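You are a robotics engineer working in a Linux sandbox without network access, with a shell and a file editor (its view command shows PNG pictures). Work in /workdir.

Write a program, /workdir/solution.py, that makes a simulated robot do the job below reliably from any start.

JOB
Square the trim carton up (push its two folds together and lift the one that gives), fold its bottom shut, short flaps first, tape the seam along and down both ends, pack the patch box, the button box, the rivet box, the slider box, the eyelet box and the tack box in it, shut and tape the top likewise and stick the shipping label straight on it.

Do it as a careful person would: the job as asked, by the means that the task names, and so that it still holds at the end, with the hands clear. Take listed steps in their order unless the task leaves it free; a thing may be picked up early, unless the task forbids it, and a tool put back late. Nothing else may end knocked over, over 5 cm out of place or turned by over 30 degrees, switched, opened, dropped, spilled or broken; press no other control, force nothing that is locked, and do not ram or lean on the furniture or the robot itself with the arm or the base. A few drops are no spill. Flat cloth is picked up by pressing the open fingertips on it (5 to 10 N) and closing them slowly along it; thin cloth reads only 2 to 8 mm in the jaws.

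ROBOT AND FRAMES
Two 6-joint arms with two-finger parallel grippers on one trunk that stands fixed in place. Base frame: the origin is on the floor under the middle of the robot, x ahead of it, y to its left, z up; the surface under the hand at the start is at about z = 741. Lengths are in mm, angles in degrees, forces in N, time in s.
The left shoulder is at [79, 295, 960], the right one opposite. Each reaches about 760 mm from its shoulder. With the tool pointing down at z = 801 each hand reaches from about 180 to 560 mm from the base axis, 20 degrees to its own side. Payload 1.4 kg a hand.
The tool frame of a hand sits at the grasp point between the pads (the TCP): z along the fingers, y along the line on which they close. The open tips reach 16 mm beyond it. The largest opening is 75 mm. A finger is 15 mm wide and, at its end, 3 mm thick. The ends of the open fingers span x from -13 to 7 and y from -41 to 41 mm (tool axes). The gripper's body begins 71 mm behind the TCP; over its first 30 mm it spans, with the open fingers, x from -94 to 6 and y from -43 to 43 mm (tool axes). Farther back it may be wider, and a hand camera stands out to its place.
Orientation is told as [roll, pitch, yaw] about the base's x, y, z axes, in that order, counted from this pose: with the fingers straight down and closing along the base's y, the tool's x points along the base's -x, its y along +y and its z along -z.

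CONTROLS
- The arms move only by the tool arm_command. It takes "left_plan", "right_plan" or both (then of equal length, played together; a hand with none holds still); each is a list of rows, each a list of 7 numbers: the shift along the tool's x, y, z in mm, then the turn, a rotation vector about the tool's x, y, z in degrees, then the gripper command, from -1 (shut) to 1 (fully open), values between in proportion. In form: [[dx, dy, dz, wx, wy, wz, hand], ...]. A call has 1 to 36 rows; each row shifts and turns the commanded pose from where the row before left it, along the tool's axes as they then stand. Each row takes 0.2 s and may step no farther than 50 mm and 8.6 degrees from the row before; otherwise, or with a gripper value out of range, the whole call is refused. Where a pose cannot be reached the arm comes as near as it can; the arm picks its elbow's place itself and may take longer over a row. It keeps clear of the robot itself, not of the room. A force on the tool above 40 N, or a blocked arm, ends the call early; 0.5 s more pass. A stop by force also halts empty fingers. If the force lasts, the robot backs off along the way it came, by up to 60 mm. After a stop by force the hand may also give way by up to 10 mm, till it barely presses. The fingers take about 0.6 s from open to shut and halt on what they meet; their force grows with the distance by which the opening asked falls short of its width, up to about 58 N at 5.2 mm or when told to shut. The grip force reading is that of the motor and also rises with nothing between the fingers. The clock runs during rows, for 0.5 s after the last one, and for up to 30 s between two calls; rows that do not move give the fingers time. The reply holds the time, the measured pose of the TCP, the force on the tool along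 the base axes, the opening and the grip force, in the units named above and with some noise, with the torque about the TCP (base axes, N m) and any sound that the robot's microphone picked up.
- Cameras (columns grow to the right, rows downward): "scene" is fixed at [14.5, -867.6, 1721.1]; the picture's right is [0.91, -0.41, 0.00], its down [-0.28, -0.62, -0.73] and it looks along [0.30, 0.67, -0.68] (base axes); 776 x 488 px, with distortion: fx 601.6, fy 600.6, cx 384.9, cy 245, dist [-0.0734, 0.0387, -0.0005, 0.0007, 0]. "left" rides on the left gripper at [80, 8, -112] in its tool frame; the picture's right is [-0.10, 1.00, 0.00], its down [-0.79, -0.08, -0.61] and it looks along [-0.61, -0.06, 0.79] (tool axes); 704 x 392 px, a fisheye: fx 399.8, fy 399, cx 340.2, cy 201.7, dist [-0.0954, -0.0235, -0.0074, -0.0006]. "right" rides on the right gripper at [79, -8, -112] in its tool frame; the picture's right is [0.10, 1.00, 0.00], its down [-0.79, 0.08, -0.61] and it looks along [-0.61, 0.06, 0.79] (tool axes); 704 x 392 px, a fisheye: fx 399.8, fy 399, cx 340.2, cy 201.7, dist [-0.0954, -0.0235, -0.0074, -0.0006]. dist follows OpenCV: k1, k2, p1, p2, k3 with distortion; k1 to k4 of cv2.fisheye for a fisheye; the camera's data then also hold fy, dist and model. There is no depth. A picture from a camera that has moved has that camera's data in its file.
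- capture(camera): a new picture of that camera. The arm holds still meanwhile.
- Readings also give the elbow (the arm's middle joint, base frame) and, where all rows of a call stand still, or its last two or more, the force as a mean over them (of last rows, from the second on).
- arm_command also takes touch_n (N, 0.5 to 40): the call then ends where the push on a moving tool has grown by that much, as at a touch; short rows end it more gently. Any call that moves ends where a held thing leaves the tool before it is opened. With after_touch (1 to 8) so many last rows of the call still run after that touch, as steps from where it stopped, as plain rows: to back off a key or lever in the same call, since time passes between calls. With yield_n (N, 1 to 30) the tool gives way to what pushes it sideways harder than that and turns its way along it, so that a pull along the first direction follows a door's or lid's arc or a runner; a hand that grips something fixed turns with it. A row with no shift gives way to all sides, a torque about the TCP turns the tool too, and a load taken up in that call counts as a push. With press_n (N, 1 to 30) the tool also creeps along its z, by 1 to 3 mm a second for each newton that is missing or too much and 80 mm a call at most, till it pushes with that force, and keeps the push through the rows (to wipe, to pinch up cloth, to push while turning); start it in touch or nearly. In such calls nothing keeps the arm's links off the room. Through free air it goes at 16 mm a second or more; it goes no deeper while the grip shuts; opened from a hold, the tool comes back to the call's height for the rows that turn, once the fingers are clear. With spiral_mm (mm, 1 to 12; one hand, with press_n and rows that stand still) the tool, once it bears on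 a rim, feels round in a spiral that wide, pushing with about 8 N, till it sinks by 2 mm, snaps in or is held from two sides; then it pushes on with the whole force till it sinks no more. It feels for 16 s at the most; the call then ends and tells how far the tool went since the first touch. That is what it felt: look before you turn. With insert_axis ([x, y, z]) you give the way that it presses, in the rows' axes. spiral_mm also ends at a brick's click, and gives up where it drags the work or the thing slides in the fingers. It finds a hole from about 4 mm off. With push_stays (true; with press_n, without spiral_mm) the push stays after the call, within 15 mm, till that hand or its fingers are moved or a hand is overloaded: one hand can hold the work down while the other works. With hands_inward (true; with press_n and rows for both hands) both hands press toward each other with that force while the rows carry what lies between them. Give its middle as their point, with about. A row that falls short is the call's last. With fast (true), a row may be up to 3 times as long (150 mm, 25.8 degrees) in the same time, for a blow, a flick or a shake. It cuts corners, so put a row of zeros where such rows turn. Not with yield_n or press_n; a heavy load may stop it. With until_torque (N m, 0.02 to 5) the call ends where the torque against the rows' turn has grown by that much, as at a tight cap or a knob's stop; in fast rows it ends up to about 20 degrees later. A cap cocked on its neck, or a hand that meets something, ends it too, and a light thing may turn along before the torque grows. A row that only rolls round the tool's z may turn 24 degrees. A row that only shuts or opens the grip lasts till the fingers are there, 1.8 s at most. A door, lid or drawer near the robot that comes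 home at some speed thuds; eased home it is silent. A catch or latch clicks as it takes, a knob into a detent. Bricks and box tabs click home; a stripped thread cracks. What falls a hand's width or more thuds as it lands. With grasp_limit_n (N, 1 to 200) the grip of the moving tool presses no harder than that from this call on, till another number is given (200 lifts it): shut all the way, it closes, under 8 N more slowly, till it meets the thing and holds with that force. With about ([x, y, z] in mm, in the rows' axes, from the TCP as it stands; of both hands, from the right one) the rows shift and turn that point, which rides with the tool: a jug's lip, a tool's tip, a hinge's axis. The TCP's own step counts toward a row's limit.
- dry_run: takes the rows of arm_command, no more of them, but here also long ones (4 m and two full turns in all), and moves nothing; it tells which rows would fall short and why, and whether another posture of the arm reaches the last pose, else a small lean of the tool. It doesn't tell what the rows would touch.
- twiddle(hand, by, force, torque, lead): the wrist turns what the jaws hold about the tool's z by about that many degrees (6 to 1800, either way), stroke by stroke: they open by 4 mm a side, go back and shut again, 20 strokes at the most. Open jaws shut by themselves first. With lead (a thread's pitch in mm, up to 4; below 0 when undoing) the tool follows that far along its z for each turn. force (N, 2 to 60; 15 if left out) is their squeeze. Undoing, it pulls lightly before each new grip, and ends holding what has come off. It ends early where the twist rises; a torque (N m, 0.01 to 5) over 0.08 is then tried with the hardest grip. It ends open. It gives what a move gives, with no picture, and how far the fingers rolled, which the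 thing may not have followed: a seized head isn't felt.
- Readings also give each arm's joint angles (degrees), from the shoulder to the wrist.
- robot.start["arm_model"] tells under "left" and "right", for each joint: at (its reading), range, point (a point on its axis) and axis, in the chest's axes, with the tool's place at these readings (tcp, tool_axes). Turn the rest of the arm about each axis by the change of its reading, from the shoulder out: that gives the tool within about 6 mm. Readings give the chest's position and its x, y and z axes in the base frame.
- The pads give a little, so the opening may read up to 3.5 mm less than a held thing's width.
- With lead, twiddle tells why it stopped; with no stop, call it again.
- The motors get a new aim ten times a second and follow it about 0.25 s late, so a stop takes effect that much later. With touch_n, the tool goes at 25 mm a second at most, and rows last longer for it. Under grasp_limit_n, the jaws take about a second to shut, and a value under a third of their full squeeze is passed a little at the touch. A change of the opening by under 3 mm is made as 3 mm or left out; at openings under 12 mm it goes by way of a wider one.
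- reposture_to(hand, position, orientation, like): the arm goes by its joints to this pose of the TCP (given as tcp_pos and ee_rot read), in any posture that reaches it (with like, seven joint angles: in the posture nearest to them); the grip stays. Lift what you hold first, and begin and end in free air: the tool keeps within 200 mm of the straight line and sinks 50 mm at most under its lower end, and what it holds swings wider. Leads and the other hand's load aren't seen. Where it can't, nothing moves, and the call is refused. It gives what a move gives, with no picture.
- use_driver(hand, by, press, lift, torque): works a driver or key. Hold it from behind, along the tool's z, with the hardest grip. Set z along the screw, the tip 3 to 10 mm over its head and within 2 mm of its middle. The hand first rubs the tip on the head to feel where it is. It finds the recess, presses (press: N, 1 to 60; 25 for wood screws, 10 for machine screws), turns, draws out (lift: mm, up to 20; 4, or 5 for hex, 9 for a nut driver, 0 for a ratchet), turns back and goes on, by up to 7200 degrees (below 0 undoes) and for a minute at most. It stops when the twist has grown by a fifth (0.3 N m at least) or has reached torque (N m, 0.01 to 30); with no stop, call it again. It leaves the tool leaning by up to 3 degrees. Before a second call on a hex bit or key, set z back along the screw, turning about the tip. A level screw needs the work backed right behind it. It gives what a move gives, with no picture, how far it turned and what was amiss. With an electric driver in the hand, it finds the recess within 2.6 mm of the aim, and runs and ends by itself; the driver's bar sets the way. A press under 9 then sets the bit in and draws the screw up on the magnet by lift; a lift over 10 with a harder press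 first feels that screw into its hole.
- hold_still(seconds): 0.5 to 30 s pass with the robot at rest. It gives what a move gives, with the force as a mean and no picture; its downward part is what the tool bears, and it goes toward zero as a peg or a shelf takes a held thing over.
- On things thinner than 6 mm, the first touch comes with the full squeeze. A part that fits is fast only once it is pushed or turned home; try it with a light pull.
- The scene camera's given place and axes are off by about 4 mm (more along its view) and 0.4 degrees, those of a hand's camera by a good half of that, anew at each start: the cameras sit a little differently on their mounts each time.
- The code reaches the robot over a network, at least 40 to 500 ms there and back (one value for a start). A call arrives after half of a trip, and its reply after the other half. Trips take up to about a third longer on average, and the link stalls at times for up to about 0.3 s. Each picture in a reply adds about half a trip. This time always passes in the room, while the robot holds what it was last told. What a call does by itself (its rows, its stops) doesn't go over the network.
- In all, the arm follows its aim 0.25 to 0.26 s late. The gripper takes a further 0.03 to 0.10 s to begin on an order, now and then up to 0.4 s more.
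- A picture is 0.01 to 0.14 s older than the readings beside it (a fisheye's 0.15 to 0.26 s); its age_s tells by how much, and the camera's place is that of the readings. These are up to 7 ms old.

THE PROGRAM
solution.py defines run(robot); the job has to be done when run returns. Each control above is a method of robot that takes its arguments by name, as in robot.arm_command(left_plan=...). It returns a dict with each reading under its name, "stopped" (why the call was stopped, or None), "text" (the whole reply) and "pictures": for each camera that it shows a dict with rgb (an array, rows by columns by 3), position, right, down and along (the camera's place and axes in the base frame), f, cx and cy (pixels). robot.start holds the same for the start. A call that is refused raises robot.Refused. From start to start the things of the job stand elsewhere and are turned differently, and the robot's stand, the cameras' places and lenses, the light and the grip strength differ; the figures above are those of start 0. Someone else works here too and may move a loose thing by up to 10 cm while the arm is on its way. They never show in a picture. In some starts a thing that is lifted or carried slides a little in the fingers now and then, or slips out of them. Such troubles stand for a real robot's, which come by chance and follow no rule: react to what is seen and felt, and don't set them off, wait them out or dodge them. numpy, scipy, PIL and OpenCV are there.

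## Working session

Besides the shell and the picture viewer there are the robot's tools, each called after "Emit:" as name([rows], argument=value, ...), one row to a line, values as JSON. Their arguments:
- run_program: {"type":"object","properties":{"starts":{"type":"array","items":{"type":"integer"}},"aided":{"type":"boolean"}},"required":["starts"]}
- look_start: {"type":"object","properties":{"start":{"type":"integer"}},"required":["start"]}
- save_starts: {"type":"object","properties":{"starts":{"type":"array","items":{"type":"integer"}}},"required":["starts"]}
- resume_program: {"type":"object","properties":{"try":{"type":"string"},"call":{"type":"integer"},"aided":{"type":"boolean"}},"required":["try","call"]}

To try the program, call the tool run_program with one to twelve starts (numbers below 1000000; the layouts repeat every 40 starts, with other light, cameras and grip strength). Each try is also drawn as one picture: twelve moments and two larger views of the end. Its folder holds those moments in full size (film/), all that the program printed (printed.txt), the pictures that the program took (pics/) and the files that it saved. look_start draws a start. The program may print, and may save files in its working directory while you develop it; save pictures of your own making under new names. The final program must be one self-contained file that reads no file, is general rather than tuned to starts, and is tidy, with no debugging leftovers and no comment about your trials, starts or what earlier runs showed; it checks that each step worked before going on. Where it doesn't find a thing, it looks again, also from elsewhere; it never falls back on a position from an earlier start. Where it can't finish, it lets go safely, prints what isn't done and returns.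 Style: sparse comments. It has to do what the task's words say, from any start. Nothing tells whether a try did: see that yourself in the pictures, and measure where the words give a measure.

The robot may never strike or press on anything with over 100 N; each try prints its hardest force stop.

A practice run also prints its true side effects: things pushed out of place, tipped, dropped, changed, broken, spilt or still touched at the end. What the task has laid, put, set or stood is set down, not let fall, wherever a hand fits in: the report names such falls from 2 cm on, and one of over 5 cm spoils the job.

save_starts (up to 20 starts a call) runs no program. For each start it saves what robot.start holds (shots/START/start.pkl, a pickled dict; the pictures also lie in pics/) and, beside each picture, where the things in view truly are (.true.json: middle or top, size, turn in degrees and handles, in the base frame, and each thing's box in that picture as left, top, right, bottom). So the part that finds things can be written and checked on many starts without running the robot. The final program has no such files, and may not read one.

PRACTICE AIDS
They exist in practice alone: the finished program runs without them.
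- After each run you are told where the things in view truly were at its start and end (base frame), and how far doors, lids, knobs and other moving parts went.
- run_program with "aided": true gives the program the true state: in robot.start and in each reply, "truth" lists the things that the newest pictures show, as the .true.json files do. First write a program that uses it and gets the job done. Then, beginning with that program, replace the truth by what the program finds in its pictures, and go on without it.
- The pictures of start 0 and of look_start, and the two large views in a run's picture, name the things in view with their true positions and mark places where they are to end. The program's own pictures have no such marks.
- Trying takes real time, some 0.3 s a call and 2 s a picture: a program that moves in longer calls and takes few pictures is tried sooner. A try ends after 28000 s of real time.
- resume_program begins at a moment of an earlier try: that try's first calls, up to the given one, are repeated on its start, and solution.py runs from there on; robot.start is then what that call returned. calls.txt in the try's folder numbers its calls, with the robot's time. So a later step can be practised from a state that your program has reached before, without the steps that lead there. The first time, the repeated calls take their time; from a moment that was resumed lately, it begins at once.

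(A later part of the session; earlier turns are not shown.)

```bash
cd /workdir; cat devlib.py mk.py h1.py last.sh vw.py
```

```text
# ======== dev only
import json, pickle, base64, traceback
np.set_printoptions(suppress=True, linewidth=200, precision=1)
_LOG = open("log.txt", "w")
_print = print
def print(*a):
    _print(*a, file=_LOG, flush=True)
def I(v):
    return ",".join("%d" % round(x) for x in np.ravel(v))
KNOWN = ("stopped","text","pictures","truth","time_s","chest position","chest axes")
class Rec:
    def __init__(self, r):
        self._r, self.n, self.a = r, RESUME["n"] if RESUME else 0, None
        self.start, self.Refused = r.start, r.Refused
        self.mock = hasattr(type(r), "mock")
        self.f = open("state.txt", "w"); self.mem = {}
        self.truth = {t["name"]: t for t in r.start.get("truth", [])}; self.cur = dict(self.truth)
        if RESUME:
            self.start.update({k: v for k, v in RESUME["last"].items() if k not in r.start})
            self.mem = pickle.loads(base64.b64decode(RESUME["mem"])) if isinstance(RESUME["mem"], str) else {}
        self.start.setdefault("arm_model", MODEL); self.start.setdefault("chest position", [0, 0, 960])
    def __getattr__(self, name):
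        def call(**kw):
            out = getattr(self._r, name)(**kw)
            self.n += 1; a = self.a
            if name == "capture" and "truth" in out:
                self.cur = {t["name"]: t for t in out["truth"]}; self.truth.update(self.cur)
            if out.get("stopped"): print("  STOP #%d" % self.n, out["stopped"][:150])
            for k in out:
                if k not in KNOWN and not k.startswith(SIDES): print("  KEY #%d" % self.n, k, str(out[k])[:200])
            for l in str(out.get("text", "")).splitlines():
                if any(x in l.lower() for x in ("sound", "heard", "micro")): print("  TEXT #%d" % self.n, l[:200])
            cmd = {s: [a.sent[s][0].tolist(), a.sent[s][1].tolist()] for s in SIDES}
            if out.get("stopped"):
                for s in SIDES:
                    if s + "_plan" in kw: cmd[s] = [out[s + "_tcp_pos"], rpy(*out[s + "_ee_rot"]).tolist()]
            self.mem["_arms"] = (a.error, a.weight, a.load, a.room)
            last = {k: v for k, v in {**a.last, **out}.items() if k.startswith(SIDES) or k == "time_s"}
            self.f.write(json.dumps({"n": self.n, "cmd": cmd, "grip": a.grip, "last": last, "mem": base64.b64encode(pickle.dumps(self.mem)).decode(), "truth": list(self.cur.values()) if name == "capture" else None}) + "\n"); self.f.flush()
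            return out
        return call
def attach(r, a):
    r.a = a
    if r.mock: r._r.a = a; r._r.rec = r
    if RESUME:
        if RESUME["cmd"]: a.sent = {s: (np.array(v[0]), np.array(v[1])) for s, v in RESUME["cmd"].items()}
        a.grip = RESUME["grip"]
        if "_arms" in r.mem: a.error, a.weight, a.load, a.room = r.mem["_arms"]
        a.correct(a.error)
    return a
def mkarms(robot):
    r = Rec(robot); return attach(r, Arms(r))
def true_carton(T, like):
    """The true carton, labelled as near as possible to the carton 'like'."""
    names = ("front", "left", "back", "right")
    g = [v["now"] if "back" not in k else 180 - v["now"] for k, v in T.items() if k.endswith("wall") and k.startswith("trim")]
    g = g[0] if g else 90
    d = V(-cos(g), sin(g), 0) * 86.5
    L = {"front": -d, "back": d, "left": V(-121.5, 0, 0), "right": V(121.5, 0, 0)}
    d = V(cos(g), sin(g), 0) * 86.5; L["front"], L["back"] = -d, d
    A, B, W = [], [], []
    for n, t in T.items():
        k = n.split()
        if n == "trim carton": A.append(L["front"]); B.append(t["centre"])
        elif n.startswith("trim carton") and k[-1] == "wall": A.append(L[k[2]]); B.append(t["centre"])
        elif n.startswith("trim carton") and k[-1] == "flap":
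            A.append(L[k[2]] + EZ * (50.5 if k[2] in ("front", "back") else 47) * (1 if k[3] == "top" else -1)); B.append(t["pivot"])
    if len(A) < 3: return None
    A, B = np.array(A, float), np.array(B, float)
    best = None
    for sx in (1, -1):
        A2 = A * V(sx, 1, 1)
        r, e = Rot.align_vectors(B - B.mean(0), A2 - A2.mean(0))
        if best is None or e < best[0] - 1 or (sx == HAND and e < best[0] + 1): best = (e, r.as_matrix(), A2, sx)
    e, R, A2, sx = best
    c = B.mean(0) - R @ A2.mean(0)
    S = max((np.diag(s) for s in ((1, 1, 1), (-1, -1, 1), (1, -1, -1), (-1, 1, -1))), key=lambda S: np.trace(like.R.T @ R @ S))
    g = g if sx == 1 else 180 - g
    out = Carton(c, R @ S, g if S[2, 2] > 0 else 180 - g, like.flaps)
    for i, o in enumerate((-EY, EX, EY, -EX)):
        o = S @ o
        nm = "front" if o[1] < -.5 else "back" if o[1] > .5 else "right" if o[0] * sx > 0 else "left"
        for k, top in ((i, S[2, 2] > 0), (i + 4, S[2, 2] < 0)):
            t = T.get("trim carton %s %s flap" % (nm, "top" if top else "bottom"))
            if t: out.flaps[k] = t["now"]
    out.err = e
    return out
HAND = 1
def show(C):
    return "C %s yaw %.0f e3 %s shear %.0f flaps %s | %s" % (I(C.centre), math.degrees(math.atan2(-C.R[0, 0], C.R[1, 0])), I(C.R[:, 2] * 100), C.shear, I(C.flaps[:4]), I(C.flaps[4:]))
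def see(a, C, cam="scene", quiet=False):
    a.picture(cam); r = a.robot
    if not r.mock:
        C = true_carton(r.cur, C) or C
        if not quiet: print("      #%d" % r.n, show(C), "e%.0f" % getattr(C, "err", -1))
    a.room["carton"] = C.panels()
    return C
def expect(a, C):
    a.room["carton"] = C.panels(); return C
def rep(a, s, pt=V(0, 0, 16)):
    p, R = a.pose(s)
    return "%s %s rpy %s lag %s F %s w %.1f" % (s[0], I(p), I(to_rpy(R)), I(a.cmd[s][0] - p), I(a.force(s, pt)), a.width(s))
def cheat(a, start=7):
    a.correct({s: np.array(e) for s, e in CAL[start].items()})
MODEL = {'left': {'at': [14.68, 11.43, 0.0, 97.04, 71.39, 90.0, 14.83], 'range': [[-148.0, 173.0], [-88.0, 118.0], [0.0, 0.0], [2.0, 175.0], [-88.0, 88.0], [2.0, 178.0], [-118.0, 118.0]], 'point': [[60.0, 300.0, -40.9], [79.3, 294.9, 0.0], [79.3, 294.9, 0.0], [130.0, 281.6, 258.8], [373.1, 217.9, 238.0], [411.5, 207.9, 164.1], [373.4, 217.9, 128.7]], 'axis': [[0.0, 0.0, -1.0], [0.2535, 0.9673, 0.0], [0.0, 0.0, 0.0], [0.2535, 0.9673, 0.0], [0.2535, 0.9673, 0.0], [0.9673, -0.2535, 0.0024], [-0.0023, 0.0007, 1.0]], 'slides': [False, False, False, False, False, False, False], 'tcp': [329.7, 217.7, -2.4], 'tool_axes': [[-1.0, -0.0025, -0.0023], [-0.0025, 1.0, -0.0007], [0.0023, -0.0007, -1.0]]}, 'right': {'at': [44.82, 18.21, 0.0, 88.3, 73.09, 90.15, 44.75], 'range': [[-148.0, 173.0], [-88.0, 118.0], [0.0, 0.0], [2.0, 175.0], [-88.0, 88.0], [2.0, 178.0], [-118.0, 118.0]], 'point': [[60.0, -300.0, -40.9], [74.2, -285.9, 0.0], [74.2, -285.9, 0.0], [132.7, -227.7, 250.8], [311.4, -50.2, 238.7], [339.8, -22.0, 165.0], [312.0, -49.7, 129.4]], 'axis': [[0.0, 0.0, 1.0], [-0.7049, 0.7093, 0.0], [0.0, 0.0, 0.0], [-0.7049, 0.7093, 0.0], [-0.7049, 0.7093, 0.0], [-0.7093, -0.7049, -0.0071], [0.0069, 0.0031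, -1.0]], 'slides': [False, False, False, False, False, False, False], 'tcp': [268.9, -49.3, -1.9], 'tool_axes': [[-1.0, -0.0012, -0.0069], [-0.0012, 1.0, 0.0031], [0.0069, 0.0031, -1.0]]}}
CAL = {7: {'left': [-0.17, -0.04, -0.04, 3.93, -2.53, 6.23, 18.86, 10.68, -0.77, -0.96, -2.91, -1.42, -0.02, -0.05, 0.01], 'right': [0.37, -0.13, 0.49, -2.89, 1.5, 2.14, -4.93, 2.52, 8.0, 0.22, -0.99, -1.1, -0.01, 0.21, 0.02]}, 0: {'left': [0.39, -0.18, 0.08, 1.65, 0.78, -1.22, 10.36, -0.88, 0.05, 1.8, 1.4, 0.62, 0.08, -0.03, -0.0], 'right': [-0.25, -0.31, 0.45, 2.87, -0.54, -3.35, 16.4, 1.17, 1.84, 3.49, -2.03, -3.09, 0.21, -0.13, 0.01]}, 3: {'left': [0.01, -0.2, 0.03, 1.8, -0.18, 1.53, 10.63, 1.57, 1.6, -0.51, -1.45, 3.03, 0.01, 0.17, 0.01], 'right': [0.01, 0.33, 0.35, 0.39, -0.08, 1.91, 8.74, -2.2, 8.93, 1.74, 0.23, -3.52, 0.07, 0.12, -0.01]}, 12: {'left': [-0.34, -0.18, -0.38, -5.17, -1.56, -2.31, -21.37, 1.66, 3.42, -0.27, 0.84, -2.52, 0.08, 0.22, -0.02], 'right': [0.46, -0.71, 1.07, 4.68, 1.31, 0.37, 25.62, 2.5, 4.3, -1.1, 0.17, 1.53, 0.07, -0.43, -0.0]}}
"""mk.py test.py [try call]: builds solution.py and runs it on the mock."""
import sys, json, os, glob, traceback, time
R = None
if len(sys.argv) > 2:
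    d = glob.glob("/workdir/runs/%03d_*" % int(sys.argv[2]))[0]
    R = [x for x in map(json.loads, open(d + "/state.txt")) if x["n"] == int(sys.argv[3])][0]
    R.pop("truth", None)
src = "".join(open(f).read() for f in sorted(glob.glob("/workdir/src/*.py"))) + "\nRESUME = %r\n" % R + open("devlib.py").read() + open(sys.argv[1]).read()
open("solution.py", "w").write(src)
os.chdir("tmp")
M = {}
exec(compile(src, "/workdir/solution.py", "exec"), M)
import numpy as np, pickle
class Mock:
    mock = True
    class Refused(Exception): pass
    def __init__(s):
        d = pickle.load(open("/workdir/shots/%s/start.pkl" % os.environ.get("S", "7"), "rb"))
        s.start = d; s.t = 0
        s.kin = {h: M["Kin"](d["arm_model"][h], np.array(d["chest position"])) for h in M["SIDES"]}
        if R: d.update(R["last"])
        s.P = {h: (np.array(d[h + "_tcp_pos"], float), M["rpy"](*d[h + "_ee_rot"])) for h in M["SIDES"]}
        if R and R["cmd"]: s.P = {h: tuple(map(np.array, v)) for h, v in R["cmd"].items()}
        s.q = {h: s.kin[h].ik(*s.P[h], np.array(d[h + "_joint angles"])[M["Kin"].J])[0] for h in M["SIDES"]}
        s.w = {h: d[h + "_grip_width"] for h in M["SIDES"]}
        d.update(s.reply())
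    def reply(s):
        d = {"stopped": None, "time_s": s.t, "text": ""}
        for h in M["SIDES"]:
            d.update({h + "_tcp_pos": s.P[h][0].tolist(), h + "_ee_rot": M["to_rpy"](s.P[h][1]).tolist(), h + "_force": [0,0,0], h + "_torque": [0,0,0], h + "_grip_width": s.w[h], h + "_joint angles": np.insert(s.q[h], 2, 0).tolist()})
        return d
    def arm_command(s, left_plan=None, right_plan=None, **kw):
        plans = {h: r for h, r in (("left", left_plan), ("right", right_plan)) if r}
        low = {}; a = s.a
        def note(k, v, lim):
            if v < lim: low[k] = min(low.get(k, 99), round(v))
        for i in range(len(left_plan or right_plan)):
            for h, rows in plans.items():
                r = rows[i]
                assert np.linalg.norm(r[:3]) <= 50 and np.linalg.norm(r[3:6]) <= 8.6, r
                p, Rm = s.P[h]
                s.P[h] = p + Rm @ r[:3], Rm @ M["from_rotvec"](r[3:6]); s.w[h] = round(37.5 * (r[6] + 1))
                s.q[h] = s.kin[h].ik(*s.P[h], s.q[h])[0]
                note(h[0] + ":joint", s.kin[h].margin(s.q[h]), 5)
            B = {h: a.spheres(h, a.true(h, s.q[h]) + a.droop(h, s.q[h])) for h in M["SIDES"]}
            def lab(h, k):
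                n = len(B[h][0]); nl = len(a.load[h]); nf = n - 13 - nl - 19
                return "finger" if k < nf else "body" if k < nf + 12 else "wrist" if k < nf + 16 else "cam" if k < nf + 19 else "load" if k < n - 13 else "arm"
            for h in plans:
                P, r = B[h]
                for g, boxes in a.room.items():
                    for j, (c, Rb, half) in enumerate(boxes):
                        d = np.linalg.norm(np.maximum(np.abs((P[:-2] - c) @ Rb) - half, 0), axis=1) - r[:-2]
                        for k in np.where(d < 8)[0]:
                            if lab(h, k) != "finger" or g != "carton": note("%s:%s-%s%d" % (h[0], lab(h, k), g, j), d[k], 8)
                note(h[0] + ":self", (M["cdist"](P[:-13], P[-6:]) - r[:-13, None] - r[-6:]).min(), 15)
            d = M["cdist"](B["left"][0], B["right"][0]) - B["left"][1][:, None] - B["right"][1]
            i, j = np.unravel_index(d.argmin(), d.shape); note(lab("left", i) + "/" + lab("right", j), d.min(), 20)
        if low: M["print"]("!", "#%d" % (s.rec.n + 1), " ".join("%s=%d" % kv for kv in low.items()))
        s.t += 0.2 * len(left_plan or right_plan) + 0.8
        return s.reply()
    def hold_still(s, seconds): return s.reply()
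    def capture(s, camera): return {"pictures": s.start["pictures"]}
t0 = time.time()
try:
    m = Mock(); M["run"](m); print("mock ok, %.0f s (cpu %.0f)" % (m.t, time.time() - t0))
except Exception:
    print("after call", m.rec.n, "".join(traceback.format_exc().splitlines(True)[-13:]))
print("".join(l for l in open("log.txt") if l.startswith("!") or os.environ.get("V")))
def stand(x, y, yaw, z=877, flaps=(0,)*8):
    m = rz(yaw) @ EY
    return Carton((x, y, z), np.column_stack([m, np.cross(EZ, m), EZ]), 90, flaps)
def hinge(C, i):
    w = (-C.R[:,1], C.R[:,0], C.R[:,1], -C.R[:,0])[i]
    w = unit(w*V(1,1,0))
    return C.centre + w*(SHORT, LONG)[i%2] + EZ*HINGE[i], w
def pusher(a, side, H, w, th, r, lean, gap, T, psi=None, gam=14, off=0, t=0):
    """inner fingertip on the flap at radius r"""
    h = np.cross(EZ, w); h *= -np.sign(h[0])
    f = -w*sin(lean) - EZ*cos(lean); y = -w*cos(lean) + EZ*sin(lean)
    R = axes(f*cos(gam) - h*sin(gam), h*cos(gam) + f*sin(gam))
    pt = V(7 if gam > 0 else -13, (gap/2+1)*np.sign(R[:,1]@y), 16)
    up, n = -w*sin(th) + EZ*cos(th), -w*cos(th) - EZ*sin(th)
    P = H + up*r - n*(1.75+off) + h*t
    psi = 90-th if psi is None else psi
    F = T/(r*sin(th+psi))*(-w*sin(psi) - EZ*cos(psi))
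    return a.bend(side, (P - R@pt, R, gap/37.5-1), F, pt), pt, P
def tipat(a, s, pt):
    p, R = a.pose(s); return p + R@pt
ROLLER = V(173,-36,0)
def gun_grip(a, gx=-35, s=-1):
    z = V(sin(a),0,-cos(a)); y = V(0,s,0)
    return V(gx,0,-6), np.column_stack([np.cross(y,z),y,z])
def gun_spheres(grip):
    S = [(x,0,0,15) for x in range(-125,0,24)] + [(61+30*cos(t),32+30*sin(t),z,22) for t in range(0,360,60) for z in (-9,9)] + [(169,-24,z,12) for z in (-17,0,17)] + [(125,-10,z,14) for z in (-16,16)]
    S = np.array(S,float); S[:,:3] = (S[:,:3]-grip[0])@grip[1]
    return S
def gunR(m, phi):
    gx = -EZ*cos(phi) - m*sin(phi); gy = -m*cos(phi) + EZ*sin(phi)
    return np.column_stack([gx, gy, np.cross(gx, gy)])
def gun_hand(grip, roller, m, phi):
    G = gunR(m, phi); return roller + G@(grip[0]-ROLLER), G@grip[1]
def straddle(a, C, d, gam, gap, F, up=0, n=0):
    m = C.R[:,0]; R = axes(-EZ*cos(gam) - m*sin(gam), m*cos(gam) - EZ*sin(gam))
    pt = V(7 if gam > 0 else -13, 0, 16)
    P = C.centre + m*d + EZ*(52.25+up) - C.R[:,1]*n
    return a.bend("left", (P - R@pt, R, gap/37.5-1), -EZ*F, pt), pt, P

def yaw_of(C): return math.degrees(math.atan2(-C.R[0,0], C.R[1,0]))
def nip(C, off=40, lean=40, r=62):
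    m = C.R[:,0]
    return C.centre + C.R[:,1]*86.5 + m*off + EZ*(50.5+r), axes(-EZ*cos(lean) - m*sin(lean), m)
def back(P, d, g=None): return (P[0] - P[1][:,2]*d, P[1]) + (() if g is None else (g,))
def turn_carton(a, C, x, y, yaw):
    a.jaws("left", 0.2)
    a.travel(left=back(nip(C), 75))
    a.go(left=nip(C), step=20); a.jaws("left", SHUT)
    c1 = V(x, y, C.centre[2]); y0 = yaw_of(C)
    way = [stand(*(C.centre+(c1-C.centre)*f)[:2], y0+(yaw-y0)*f, C.centre[2], C.flaps) for f in np.linspace(0,1,9)[1:]]
    a.room.pop("carton")
    a.go(left=[nip(c) for c in way], step=15)
    C = see(a, way[-1])
    a.jaws("left", 0.2); a.go(left=back(a.cmd["left"], 80))
    return see(a, C)
def gun_frame(t):
    G = rz(t["yaw"]); return V(*t["handles"][0]) + G@V(65,0,0), G
def on_gun(O, G, grip): return O + G@grip[0], G@grip[1]
def settle(a, s, pose, n=2, tol=1.5):
    for k in range(n):
        p, R = a.pose(s)
        if norm(pose[0]-p) < tol: break
        a.go(**{s: (a.cmd[s][0] + (pose[0]-p)*0.8, a.cmd[s][1])})
def take_gun(a, O, G, grip):
    P = on_gun(O, G, grip)
    a.jaws("right", 0.6)
    a.travel(right=back(P, 90)); a.go(right=P, step=15); settle(a, "right", P)
    print("take", rep(a,"right"), I(P[0]))
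    w = a.jaws("right", SHUT); a.room.pop("gun", None)
    a.load["right"] = gun_spheres(grip); a.weight["right"] = (4.4, (V(45,15,0)-grip[0])@grip[1])
    a.go(right=(P[0]+EZ*80, P[1]), step=15)
    print("lifted", rep(a,"right"))
def put_gun(a, O, G, grip):
    P = on_gun(O, G, grip)
    a.travel(right=(P[0]+EZ*70, P[1]), speed=0.7); a.go(right=(P[0]+EZ*3, P[1]), step=12)
    a.weight["right"] = (0, V(0,0,0)); a.go(right=P, rows=4)
    print("put", rep(a,"right"), I(P[0]))
    a.jaws("right", 0.6); a.load["right"] = np.zeros((0,4)); a.go(right=back(P, 90))
    a.room["gun"] = [block(O+G@V(29,18,0), (154,63,29), G)]
def gun_seen(a):
    a.picture("right"); t = a.robot.cur.get("red tape gun"); print("   gun", t and (t["centre"], t["yaw"], t["tilt"], t["handles"])); return t
def push_pair(a, C, ix, gam, plan, look=False):
    """plan rows: angle, radius, lean, gap"""
    HW = {s: hinge(C, ix[s]) for s in SIDES}
    f = {s: 1.0 for s in SIDES}
    for th, r, lean, gap in plan:
        tg = {s: pusher(a, s, *HW[s], th, r, lean, gap, f[s]*r*sin(min(th+4, 170)-th+90), psi=94-th, gam=gam[s]) for s in SIDES}
        a.go(step=10, **{s: tg[s][0] for s in SIDES})
        for s in SIDES:
            n = -HW[s][1]*cos(th) - EZ*sin(th)
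            f[s] = float(np.clip(0.25*f[s] + 0.75*(a.force(s, tg[s][1])@n), 0, 13))
        print("%d" % th, [(I(a.force(s,tg[s][1])), I(tipat(a,s,tg[s][1])-tg[s][2])) for s in SIDES])
        C.flaps[list(ix.values())] = th; expect(a, C)
        if look and round(th) % 30 == 0: see(a, C)
    return HW
class Taper:
    def __init__(s, a, C, grip):
        s.a, s.C, s.grip = a, C, grip
        s.m, s.n = unit(C.R[:,0]*V(1,1,0)), unit(C.R[:,1]*V(1,1,0))
        s.pt = (ROLLER - grip[0])@grip[1]; s.top = C.centre + EZ*52.25
        s.trim = a.robot.mem.get("trim", np.zeros(3))
    def loc(s, v): return V(v@s.m, v@s.n, v[2])
    def pose(s, d, h, phi, fm=0, fz=0):
        P = gun_hand(s.grip, s.top + s.m*d + EZ*h + s.trim, s.m, phi)
        return s.a.bend("right", P, s.m*fm + EZ*fz, s.pt)
    def at(s):
        p, R = s.a.pose("right"); G = R@s.grip[1].T
        return s.loc(p + R@s.pt - s.top), math.degrees(math.atan2(-G[:,0]@s.m, -G[2,0])), G[2,2]*57.3
    def to(s, d, h, phi, fm=0, fz=0, step=8, free=(1,)):
        s.a.go(right=s.pose(d, h, phi, fm, fz), step=step)
        x, f, roll = s.at(); e = V(d, 0, h) - x
        for k in free: s.trim = s.trim + (s.m, s.n, EZ)[k]*e[k]*0.6
        s.a.robot.mem["trim"] = s.trim
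        print("#%d"%s.a.robot.n, (d,h,phi), "at", I(x), "phi %.0f roll %.0f F" % (f, roll), I(s.loc(s.a.force("right", s.pt))), "w", s.a.width("right"), "L", I(s.loc(s.a.force("left", V(7,0,16)))))
def shot(a, C, *cams):
    for c in cams or ("scene",):
        C = see(a, C, c)
        for n, t in a.robot.cur.items():
            if "tape" in n and n != "red tape gun": print("   ", t)
    return C
def look_pose(a, s, at, eye, spin=0):
    """hand pose whose camera sits at eye and has 'at' in the upper part of its picture"""
    z = unit(at-eye); best = None
    for sp in range(0, 360, 15):
        R = turn(z, sp) @ axes(z, -EZ if abs(z[2]) < .95 else -EX) @ turn(EY, 22)
        q = a.solve(s, eye - R@V(80, 8*SIGN[s], -112), R)
        if q is None: continue
        sc = min(a.kin[s].margin(q), 25) + min(a.clearance({s: q, OTHER[s]: a.aim(OTHER[s])}, [s]), 40)
        if best is None or sc > best[0]: best = (sc, q)
    return best[1]
#!/bin/bash
d=$(ls -d /workdir/runs/* | tail -1); echo $d; cat $d/log.txt; cp $d/film.png /workdir/tmp/film.png
"""vw.py run cols scale [x0,y0,x1,y1 crop for scene] [indices]: montage of the run's pictures"""
import sys,glob,cv2,numpy as np
d=glob.glob('/workdir/runs/%03d_*'%int(sys.argv[1].split(':')[0]))
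d=[x for x in d if ':' not in sys.argv[1] or x.endswith('start'+sys.argv[1].split(':')[1])][0]
cols,sc=int(sys.argv[2]),float(sys.argv[3])
fs=sorted(glob.glob(d+'/pics/*.png'),key=lambda f:int(f.split('/')[-1].split('_')[0]))
crop=eval(sys.argv[4]) if len(sys.argv)>4 else None
if len(sys.argv)>5:
    sel=sys.argv[5]
    fs=[f for f in fs if sel in f] if sel.isalpha() else [fs[i] for i in eval(sel+',')]
ims=[]
for f in fs:
    i=cv2.imread(f); s=sc
    if crop and 'scene' in f: i=i[crop[1]:crop[3],crop[0]:crop[2]]
    elif crop: s=sc*(crop[2]-crop[0])/i.shape[1]
    i=cv2.resize((255*(i/255.)**.75).astype(np.uint8),None,fx=s,fy=s,interpolation=cv2.INTER_CUBIC if s>1 else cv2.INTER_AREA)
    cv2.putText(i,f.split('/')[-1][:-4],(4,14),0,0.45,(0,255,255),1); ims.append(i)
h=max(i.shape[0] for i in ims); w=max(i.shape[1] for i in ims)
ims=[np.pad(i,((0,h-i.shape[0]+2),(0,w-i.shape[1]+2),(0,0))) for i in ims]
while len(ims)%cols: ims.append(ims[0]*0)
cv2.imwrite('/workdir/tmp/m.png',np.vstack([np.hstack(ims[k:k+cols]) for k in range(0,len(ims),cols)]))
```

```bash
cd /workdir; for r in 042 043 044; do echo == $r; sed -n '/^def look_pose/,$p' runs/${r}_start7/solution.py | sed -n '/^def run/,$p'; cat runs/${r}_start7/log.txt; done; ls runs/043_start7 runs/043_start7/pics
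```

```text
== 042
#157 (-150, -48, -3) at -149,4,-48 phi -4 roll -0 F 0,-1,-1 w 21.8 L -4,0,-21
#158 (-145, -48, -3) at -145,2,-48 phi -4 roll -0 F 0,-1,-1 w 21.8 L -4,0,-21
      #159 C 385,-49,877 yaw 55 e3 0,0,100 shear 88 flaps 90,90,90,90 | 0,0,0,0 e2
#160 (-135, -48, -3) at -147,3,-47 phi -2 roll -0 F 2,-1,-2 w 21.8 L -4,0,-21
#161 (-135, -48, -3) at -149,5,-47 phi -2 roll -0 F 5,-2,-2 w 21.8 L -4,0,-21
      #162 C 385,-49,877 yaw 55 e3 0,0,100 shear 88 flaps 90,90,90,90 | 0,0,0,0 e2
#163 (-135, -25, -3) at -149,1,-23 phi -2 roll -1 F 5,-2,-1 w 21.8 L -4,0,-21
#164 (-135, -5, 0) at -141,-14,11 phi 1 roll -3 F 3,-1,-1 w 21.8 L -4,0,-21
      #165 C 385,-49,877 yaw 55 e3 0,0,100 shear 88 flaps 90,90,90,90 | 0,0,0,0 e1
#166 (-131, 9, 2) at -67,6,16 phi -8 roll -0 F 1,0,-5 w 21.8 L -4,0,-21
#167 (-120, 12, 4) at -61,7,16 phi -5 roll 0 F 1,-2,-9 w 21.8 L -4,0,-21
#168 (-90, 12, 6) at -45,0,17 phi -1 roll -0 F 1,-2,-12 w 21.8 L -4,0,-21
      #169 C 385,-49,877 yaw 55 e3 0,0,100 shear 88 flaps 90,90,90,90 | 0,0,0,0 e2
      #170 C 385,-49,877 yaw 55 e3 0,0,100 shear 88 flaps 90,90,90,90 | 0,0,0,0 e2
#171 (-50, 12, 8) at -13,-4,18 phi 2 roll -1 F 1,-2,-12 w 21.8 L -4,0,-21
#172 (-10, 12, 10) at 5,-4,19 phi 6 roll -1 F 1,-2,-12 w 21.8 L -4,0,-21
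      #173 C 385,-49,877 yaw 55 e3 0,0,100 shear 88 flaps 90,90,90,90 | 0,0,0,0 e2
      #174 C 385,-49,877 yaw 55 e3 0,0,100 shear 88 flaps 90,90,90,90 | 0,0,0,0 e2
== 043
#175 (-10, 12, 8) at 15,-1,14 phi 4 roll -1 F 0,0,-11 w 21.8 L -4,0,-21
      #177 C 385,-49,877 yaw 55 e3 0,0,100 shear 88 flaps 90,90,90,90 | 0,0,0,0 e2
      #179 C 385,-49,877 yaw 55 e3 0,0,100 shear 88 flaps 90,90,90,90 | 0,0,0,0 e2
#180 (30, 12, 15) at 32,0,13 phi 14 roll -0 F 0,-1,-7 w 21.8 L -2,1,-16
#181 (65, 12, 24) at 68,3,13 phi 22 roll -0 F 0,-2,-8 w 21.8 L -2,0,-16
#182 (95, 12, 33) at 94,1,13 phi 32 roll -0 F 0,-1,-6 w 21.8 L -2,0,-16
#183 (115, 12, 40) at 114,-2,13 phi 39 roll -0 F 0,0,-6 w 21.8 L -2,1,-16
      #184 C 386,-49,877 yaw 55 e3 0,0,100 shear 88 flaps 90,90,90,90 | -1,0,0,0 e2
#185 (128, 9, 44) at 140,-1,-3 phi 41 roll 1 F 0,0,-1 w 21.8 L -2,1,-16
#186 (135, 0, 46) at 133,2,-3 phi 45 roll 0 F -1,0,0 w 21.8 L -2,0,-16
      #187 C 385,-49,877 yaw 55 e3 0,0,100 shear 88 flaps 90,90,90,90 | 0,0,0,0 e2
#188 (135, -25, 46) at 135,-2,-22 phi 45 roll -1 F -3,0,-1 w 21.8 L -2,0,-16
#189 (135, -52, 46) at 136,-1,-49 phi 45 roll -0 F -3,-1,-1 w 21.8 L -2,0,-16
      #190 C 385,-49,877 yaw 55 e3 0,0,100 shear 88 flaps 90,90,90,90 | 0,0,0,0 e2
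#191 (135, -52, 35) at 141,-1,-52 phi 34 roll -1 F -4,-2,-3 w 21.8 L -2,0,-16
      #192 C 386,-49,877 yaw 55 e3 0,0,100 shear 88 flaps 90,90,90,90 | -1,0,0,0 e2
#193 (135, -52, 25) at 146,-9,-45 phi 24 roll -2 F -4,-1,-3 w 21.8 L -2,0,-16
      #194 C 386,-49,877 yaw 55 e3 0,0,100 shear 88 flaps 90,90,90,90 | 0,0,0,0 e2
#195 (135, -52, 15) at 150,-13,-34 phi 13 roll -4 F -4,-1,-4 w 21.8 L -2,0,-16
      #196 C 386,-49,877 yaw 55 e3 0,0,100 shear 88 flaps 90,90,90,90 | 0,0,0,0 e2
#197 (135, -52, 5) at 153,-14,-26 phi 3 roll -5 F -4,0,-4 w 21.8 L -2,0,-16
      #198 C 386,-49,877 yaw 55 e3 0,0,100 shear 88 flaps 90,90,90,90 | 0,0,0,0 e2
#199 (150, -70, 5) at 166,-11,-34 phi 2 roll -7 F -1,-2,-6 w 21.8 L -2,0,-16
#200 (175, -70, 5) at 182,4,-45 phi 3 roll -5 F 0,-2,-5 w 21.8 L -2,0,-16
      #201 C 386,-49,877 yaw 55 e3 0,0,100 shear 88 flaps 90,90,90,90 | 0,0,0,0 e2
#202 (185, 40, 15) at 185,22,44 phi 14 roll -1 F 0,0,-1 w 21.8 L -2,0,-16
      #203 C 385,-49,877 yaw 55 e3 0,0,100 shear 88 flaps 90,90,90,90 | 0,0,0,0 e2
      #205 C 384,-45,877 yaw 55 e3 0,0,100 shear 88 flaps 90,90,90,90 | 0,0,0,0 e2
      #206 C 384,-45,877 yaw 55 e3 0,0,100 shear 88 flaps 90,90,90,90 | 0,0,0,0 e2
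== 044
def run(robot):
    a = mkarms(robot); r = a.robot
    C = stand(384,-45,55,flaps=(90,90,90,90,0,0,0,0)); expect(a, C)
    put_gun(a, *r.mem["gun"], gun_grip(20)); gun_seen(a)
    a.jaws("left", 1); a.jaws("right", 1)
    m = C.R[:,0]
    a.travel(left=look_pose(a,"left",C.centre+m*122, C.centre+m*250+V(70,60,160))); shot(a,C,"left")
    a.travel(left=REST)
    a.travel(right=look_pose(a,"right",C.centre-m*122, C.centre-m*215+V(-110,-120,150))); shot(a,C,"right")
put r 331,-528,769 rpy 1,20,-120 lag -1,3,-6 F 1,1,-3 w 21.8 330,-525,763
  KEY #213 taken 
   gun ([346.0, -462.0, 769.0], 59.0, 0, [[313.0, -551.0, 769.0]])
  KEY #217 taken 
      #217 C 384,-45,877 yaw 56 e3 0,0,100 shear 88 flaps 90,90,90,90 | 1,0,0,0 e2
  KEY #220 taken 
      #220 C 384,-45,877 yaw 55 e3 0,0,100 shear 88 flaps 90,90,90,90 | 0,0,1,0 e2
runs/043_start7:
calls.txt
film
film.png
log.txt
pics
printed.txt
solution.py
state.txt

runs/043_start7/pics:
218_left.json
218_left.png
221_scene.json
221_scene.png
223_scene.json
223_scene.png
228_scene.json
228_scene.png
231_scene.json
231_scene.png
234_scene.json
234_scene.png
236_scene.json
236_scene.png
238_scene.json
238_scene.png
240_scene.json
240_scene.png
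242_scene.json
242_scene.png
245_scene.json
245_scene.png
247_scene.json
247_scene.png
249_scene.json
249_scene.png
250_left.json
250_left.png
```

```bash
cd /workdir; python3 vw.py 43 3 2.2 "[300,130,540,330]" "3,4,5,6,7,8,9,10,11"; cat runs/043_start7/printed.txt | tail -20; cat runs/044_start7/printed.txt | tail -30 | cut -c1-600
```

```text
(no output)
```

View /workdir/tmp/m.png

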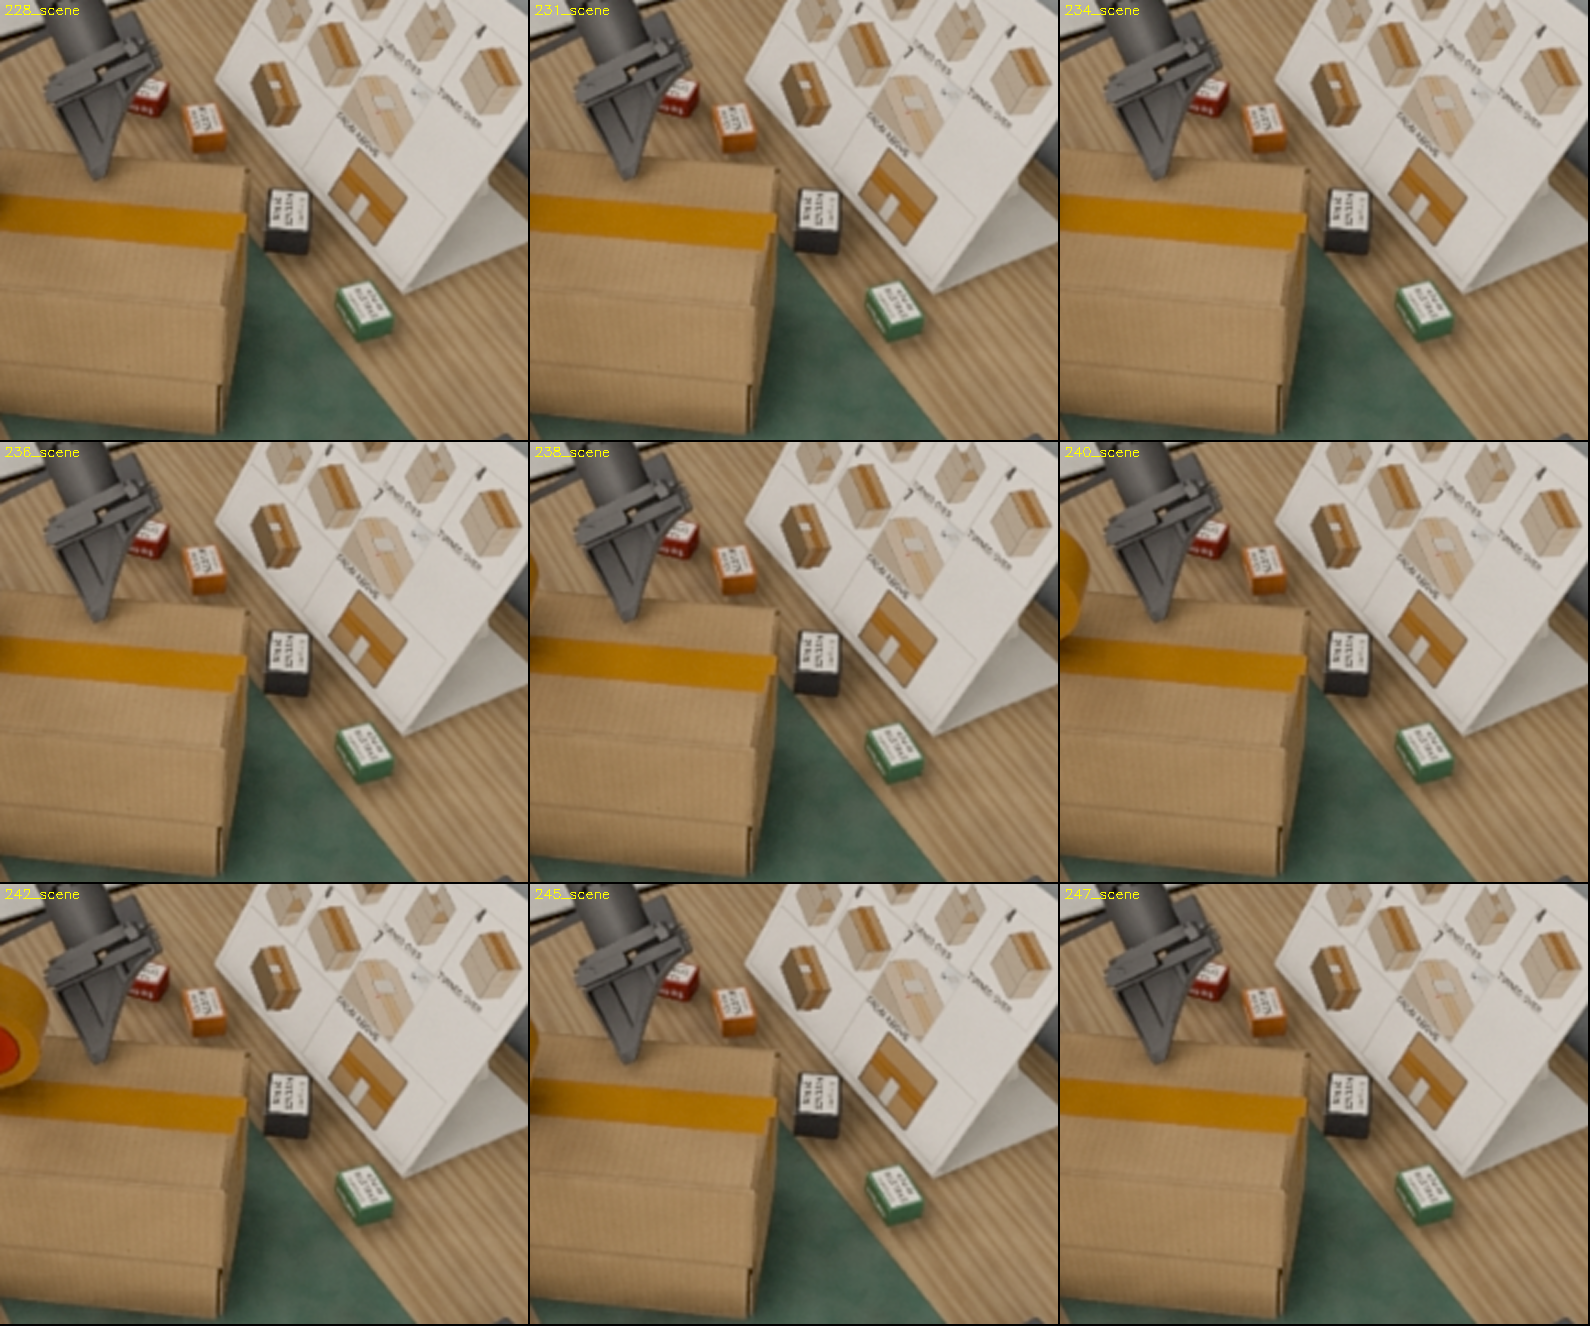

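```bash
cd /workdir; python3 vw.py 43 3 2.2 "[130,90,370,330]" "2,3,4,5,8,11"
```

```text
(no output)
```

View /workdir/tmp/m.png

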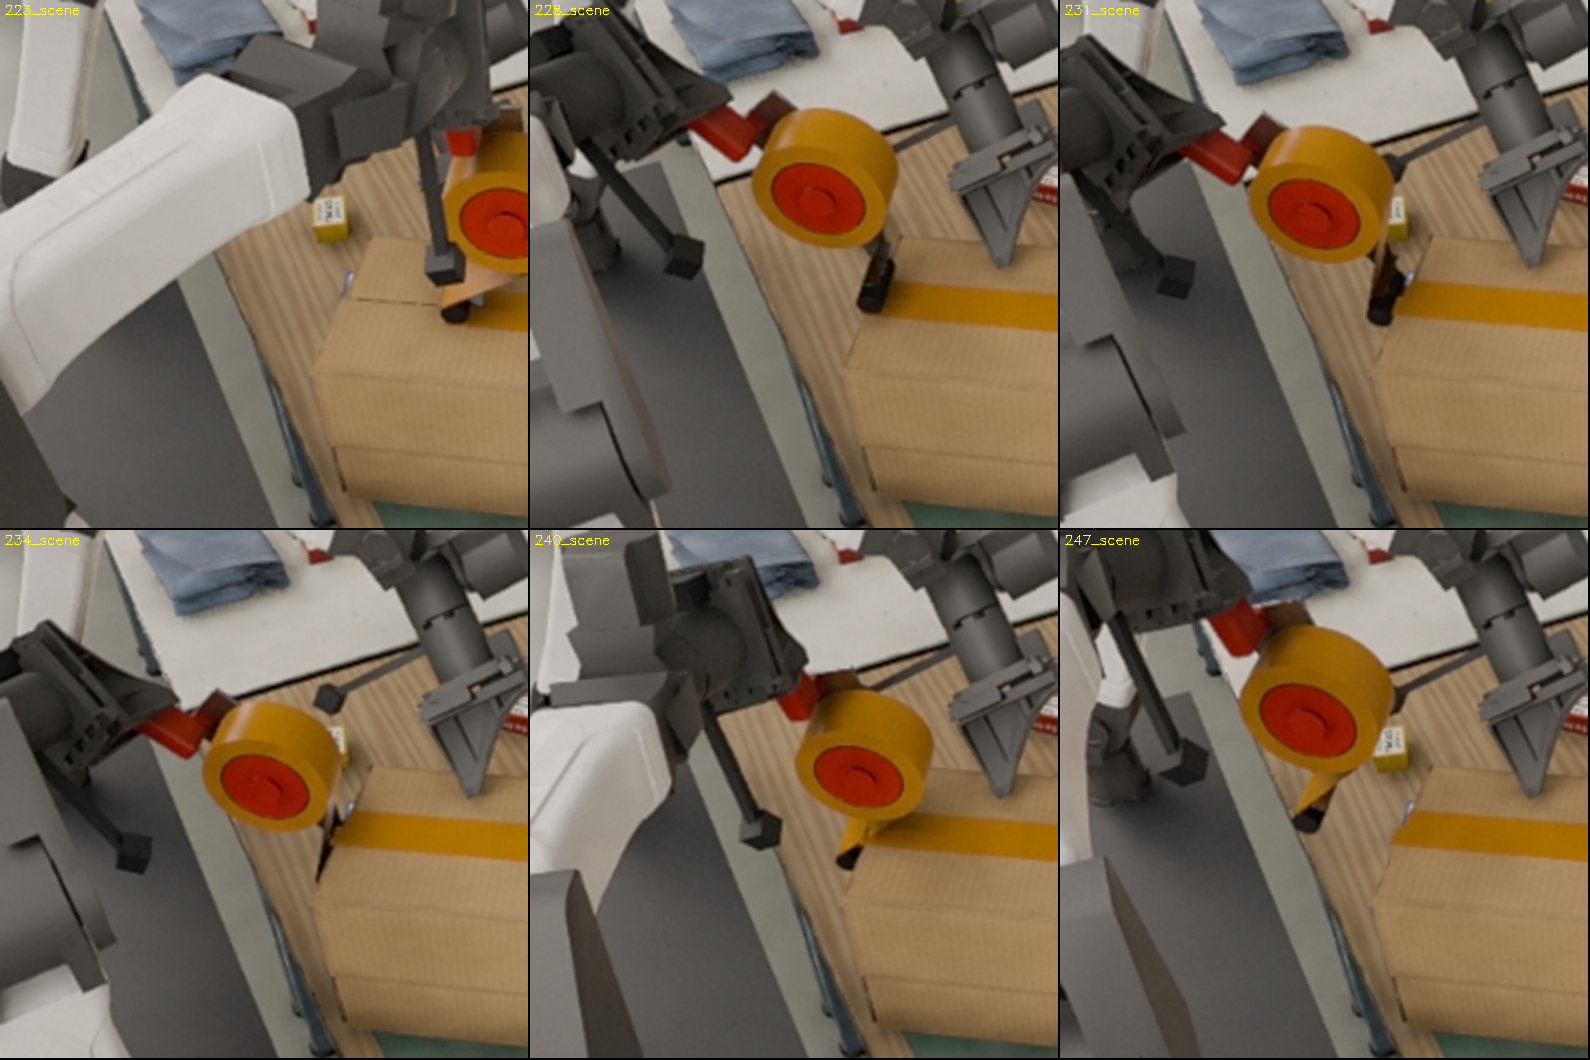

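```bash
cd /workdir; cat dev2.py; cat k15.py | head -50
```

```text
import json,pickle,glob,sys
exec("".join(open(f).read() for f in sorted(glob.glob("/workdir/src/*.py"))))
np.set_printoptions(suppress=True,precision=1,linewidth=200)
def load(f):
    f=f[:-4] if f.endswith('.png') else f
    d=json.load(open(f+'.json')); d['rgb']=cv2.imread(f+'.png')[:,:,::-1].copy(); return Cam(d)
def start(s): return pickle.load(open(f'/workdir/shots/{s}/start.pkl','rb'))
def truth(s):
    T={}
    for c in ['scene','left','right']:
        for t in json.load(open(f'/workdir/shots/{s}/pics/000_{c}.true.json'))['things']: T[t['name']]=t
    return T
def save(f,ims,cols=None):
    if not isinstance(ims,list): ims=[ims]
    cols=cols or len(ims)
    ims=[np.dstack([i]*3) if i.ndim==2 else i for i in ims]
    h=max(i.shape[0] for i in ims); w=max(i.shape[1] for i in ims)
    ims=[np.pad(i,((0,h-i.shape[0]+2),(0,w-i.shape[1]+2),(0,0))) for i in ims]
    while len(ims)%cols: ims.append(ims[0]*0)
    cv2.imwrite(f,np.vstack([np.hstack(ims[k:k+cols]) for k in range(0,len(ims),cols)])[:,:,::-1])
class _R: pass
def arms(s=7):
    r=_R(); r.start=start(s); return Arms(r)
def I(v): return ",".join("%d" % round(x) for x in np.ravel(v))
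from k14 import *
def arm_gap(ql,qr):
    (P,r),(Q,t)=a.spheres('left',ql),a.spheres('right',qr)
    d=cdist(P,Q)-r[:,None]-t; i,j=np.unravel_index(d.argmin(),d.shape); return d.min(),i-len(P),j-len(Q)
for al in (10,20):
  g=gun_grip(al); a.load['right']=gun_spheres(g); a.grip['right']=-.4
  for c,yaw in [((385,-60),55),((385,-60),65),((410,-60),60)]:
    for z in (877,796):
      C=stand(*c,yaw,z); mg,Q=seq('right',tape(c,yaw,z+52,g)); o='%d %s %d %d: R%d'%(al,c,yaw,z,mg)
      for gam in (15,30,45):
        try:
          P=straddle(a,C,50,gam,50,0)[0]; straddle(a,C,50,gam,50,20); m1,(q,)=seq('left',[P]); a.grip['left']=.3
          o+=' H%d:%d/%d'%(gam,m1,min(arm_gap(q,x)[0] for x in Q[:5]))
        except Failed: o+=' H%d:-'%gam
      for lean,gam in ((20,20),(30,30),(45,30),(30,15)):
        try:
          P=pusher(a,'left',*hinge(C,0),90,36,lean,0,0,gam=gam,t=0)[0]; m1,(q,)=seq('left',[P]); a.grip['left']=-1
          G=[arm_gap(q,x) for x in Q[4:]]; k=np.argmin([x[0] for x in G])
          o+=' S%d,%d:%d/%d@%d(%d,%d)'%(lean,gam,m1,G[k][0],k+4,*G[k][1:])
        except Failed: o+=' S-'
      print(o)
```

```bash
cd /workdir; cat k14.py | head -40; cat > k16.py <<'E'
from dev2 import *
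exec(open('h1.py').read())
a=arms(7); a.grip['right']=-.4
a.room.pop('x',None)
def seq(s,poses):
    best=(-99,None)
    k=a.kin[s]
    q0=a.solve(s,*poses[0][:2])
    if q0 is None: return []
    out=[]; q=q0
    for P in poses:
        q,miss=k.ik(P[0],P[1],q)
        out.append((k.margin(q) if miss<1 else -miss, q))
    return out
for al in (0,20,35):
  g=gun_grip(al); a.load['right']=gun_spheres(g)
  for c in [(385,-60),(420,-100),(430,-160)]:
   for yaw in (35,55,75):
    o='%d %s %d:'%(al,c,yaw)
    for z in (877,796):
      C=stand(*c,yaw,z); m=C.R[:,0]; top=C.centre+EZ*52
      P=[gun_hand(g,top+m*d+EZ*h,m,f) for d,h,f in [(-140,-50,-3),(-140,12,0),(0,12,15),(110,12,45),(136,-50,45),(136,-50,55),(136,-50,65),(136,-50,75),(136,-50,85)]]
      r=seq('right',P)
      o+='  | '+' '.join('%d'%x[0] for x in r)
      if r: o+=' c%d'%a.clearance({'left':REST,'right':r[-3][1]},['right'])
    print(o)
E
python3 k16.py
```

```text
from k13 import *
def LG(l0,l1): return [(th,68,l0+(l1-l0)*th/90,0,T,psi) for th,T,psi in [(0,80,75),(30,420,45),(60,520,20),(90,560,0)]]
def long_(c,yaw,z,side,gam,l0,l1):
    i=0 if side=='left' else 2
    C=stand(*c,yaw,z); H,w=hinge(C,i); X=LG(l0,l1)
    try: P=[pusher(a,side,H,w,*x,gam=gam)[0] for x in X]
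    except Failed: return -9,0
    mg,Q=seq(side,P)
    if Q is None: return mg,0
    return mg,clr(side,Q,[stand(*c,yaw,z,(x[0],90,x[0],90,0,0,0,0)) for x in X],[x[3] for x in X])
if __name__=="__main__":
  for c in [(385,-40),(385,-90)]:
    for side in SIDES:
      for gam in (0,20,40):
       for l0,l1 in ((55,30),(40,30)):
        print(c,side[0],gam,l0,' | '.join('%d: '%y+' '.join('%3d/%2d'%long_(c,y,z,side,gam,l0,l1) for z in (877,796)) for y in (30,45,55,65,80)))
0 (385, -60) 35:  | 41 51 44 37 35 32 30 27 23 c25  | 28 37 28 35 23 20 18 15 13 c27
0 (385, -60) 55:  | 31 32 44 36 29 29 20 11 2 c86  | 31 32 28 23 12 5 -5 -31 -54 c56
0 (385, -60) 75:  | 15 15 31 23 10 6 2 -9 -111 c45  | 15 15 31 6 -30 -23 -117 -195 -262 c22
0 (420, -100) 35:  | 43 44 45 44 39 33 27 22 16 c76  | 30 44 29 33 19 15 11 8 5 c57
0 (420, -100) 55:  | 25 26 46 31 21 21 18 6 -21 c114  | 25 26 30 17 10 0 -41 -79 -112 c47
0 (420, -100) 75:  | 10 10 21 21 7 1 -42 -66 -137 c24  | 10 10 21 3 -88 -116 -148 -286 -436 c-4
0 (430, -160) 35:  | 33 35 42 39 33 30 22 14 6 c127  | 31 35 26 27 14 8 2 -10 -30 c57
0 (430, -160) 55:  | 18 18 36 24 12 9 8 0 -76 c68  | 18 18 29 8 0 -30 -104 -164 -216 c39
0 (430, -160) 75:  | 3 4 9 19 6 -2 -48 -112 -171 c16  | 3 4 9 2 -73 -90 -141 -200 -257 c16
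20 (385, -60) 35:  | 53 56 67 25 23 17 13 9 7 c-3  | 48 56 48 25 23 17 13 9 7 c0
20 (385, -60) 55:  | 37 39 66 38 35 27 21 17 14 c86  | 37 39 46 38 35 27 21 17 6 c57
20 (385, -60) 75:  | 24 11 45 40 27 22 18 15 -12 c92  | 24 26 45 22 12 10 11 -20 -102 c57
20 (420, -100) 35:  | 47 50 68 30 28 22 17 13 10 c46  | 47 50 48 30 28 22 17 13 10 c51
20 (420, -100) 55:  | 32 34 62 45 40 32 25 21 11 c124  | 32 34 48 34 28 29 25 12 -14 c57
20 (420, -100) 75:  |   | 21 22 36 17 5 0 -2 -82 -182 c54
20 (430, -160) 35:  | 39 41 64 34 31 24 18 14 12 c105  | 39 41 45 34 31 24 18 14 12 c57
20 (430, -160) 55:  | 26 28 50 42 30 27 24 20 2 c107  | 26 28 48 25 16 16 17 2 -67 c57
20 (430, -160) 75:  |   | 12 -9 26 15 1 -56 -100 -108 -234 c53
35 (385, -60) 35:  | 50 36 41 17 23 14 -9 -21 -23 c-12  | 58 56 60 24 23 16 10 -16 -23 c-14
35 (385, -60) 55:  | 34 17 43 32 30 21 13 6 1 c82  | 46 43 61 32 30 21 13 6 1 c57
35 (385, -60) 75:  |   | 26 9 56 36 27 26 18 10 4 c57
35 (420, -100) 35:  | 46 31 43 27 25 18 11 4 -4 c33  | 54 52 61 27 25 18 11 4 -4 c27
35 (420, -100) 55:  | 22 -17 -633 -642 -534 -429 -344 -377 -354 c-42  | 42 34 61 37 34 24 16 9 4 c57
35 (420, -100) 75:  |   | 
35 (430, -160) 35:  | 39 24 43 29 27 19 11 5 -2 c91  | 48 47 61 29 27 19 11 5 -2 c57
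35 (430, -160) 55:  |   | 35 23 57 40 32 25 16 8 3 c57
35 (430, -160) 75:  |   | 
```

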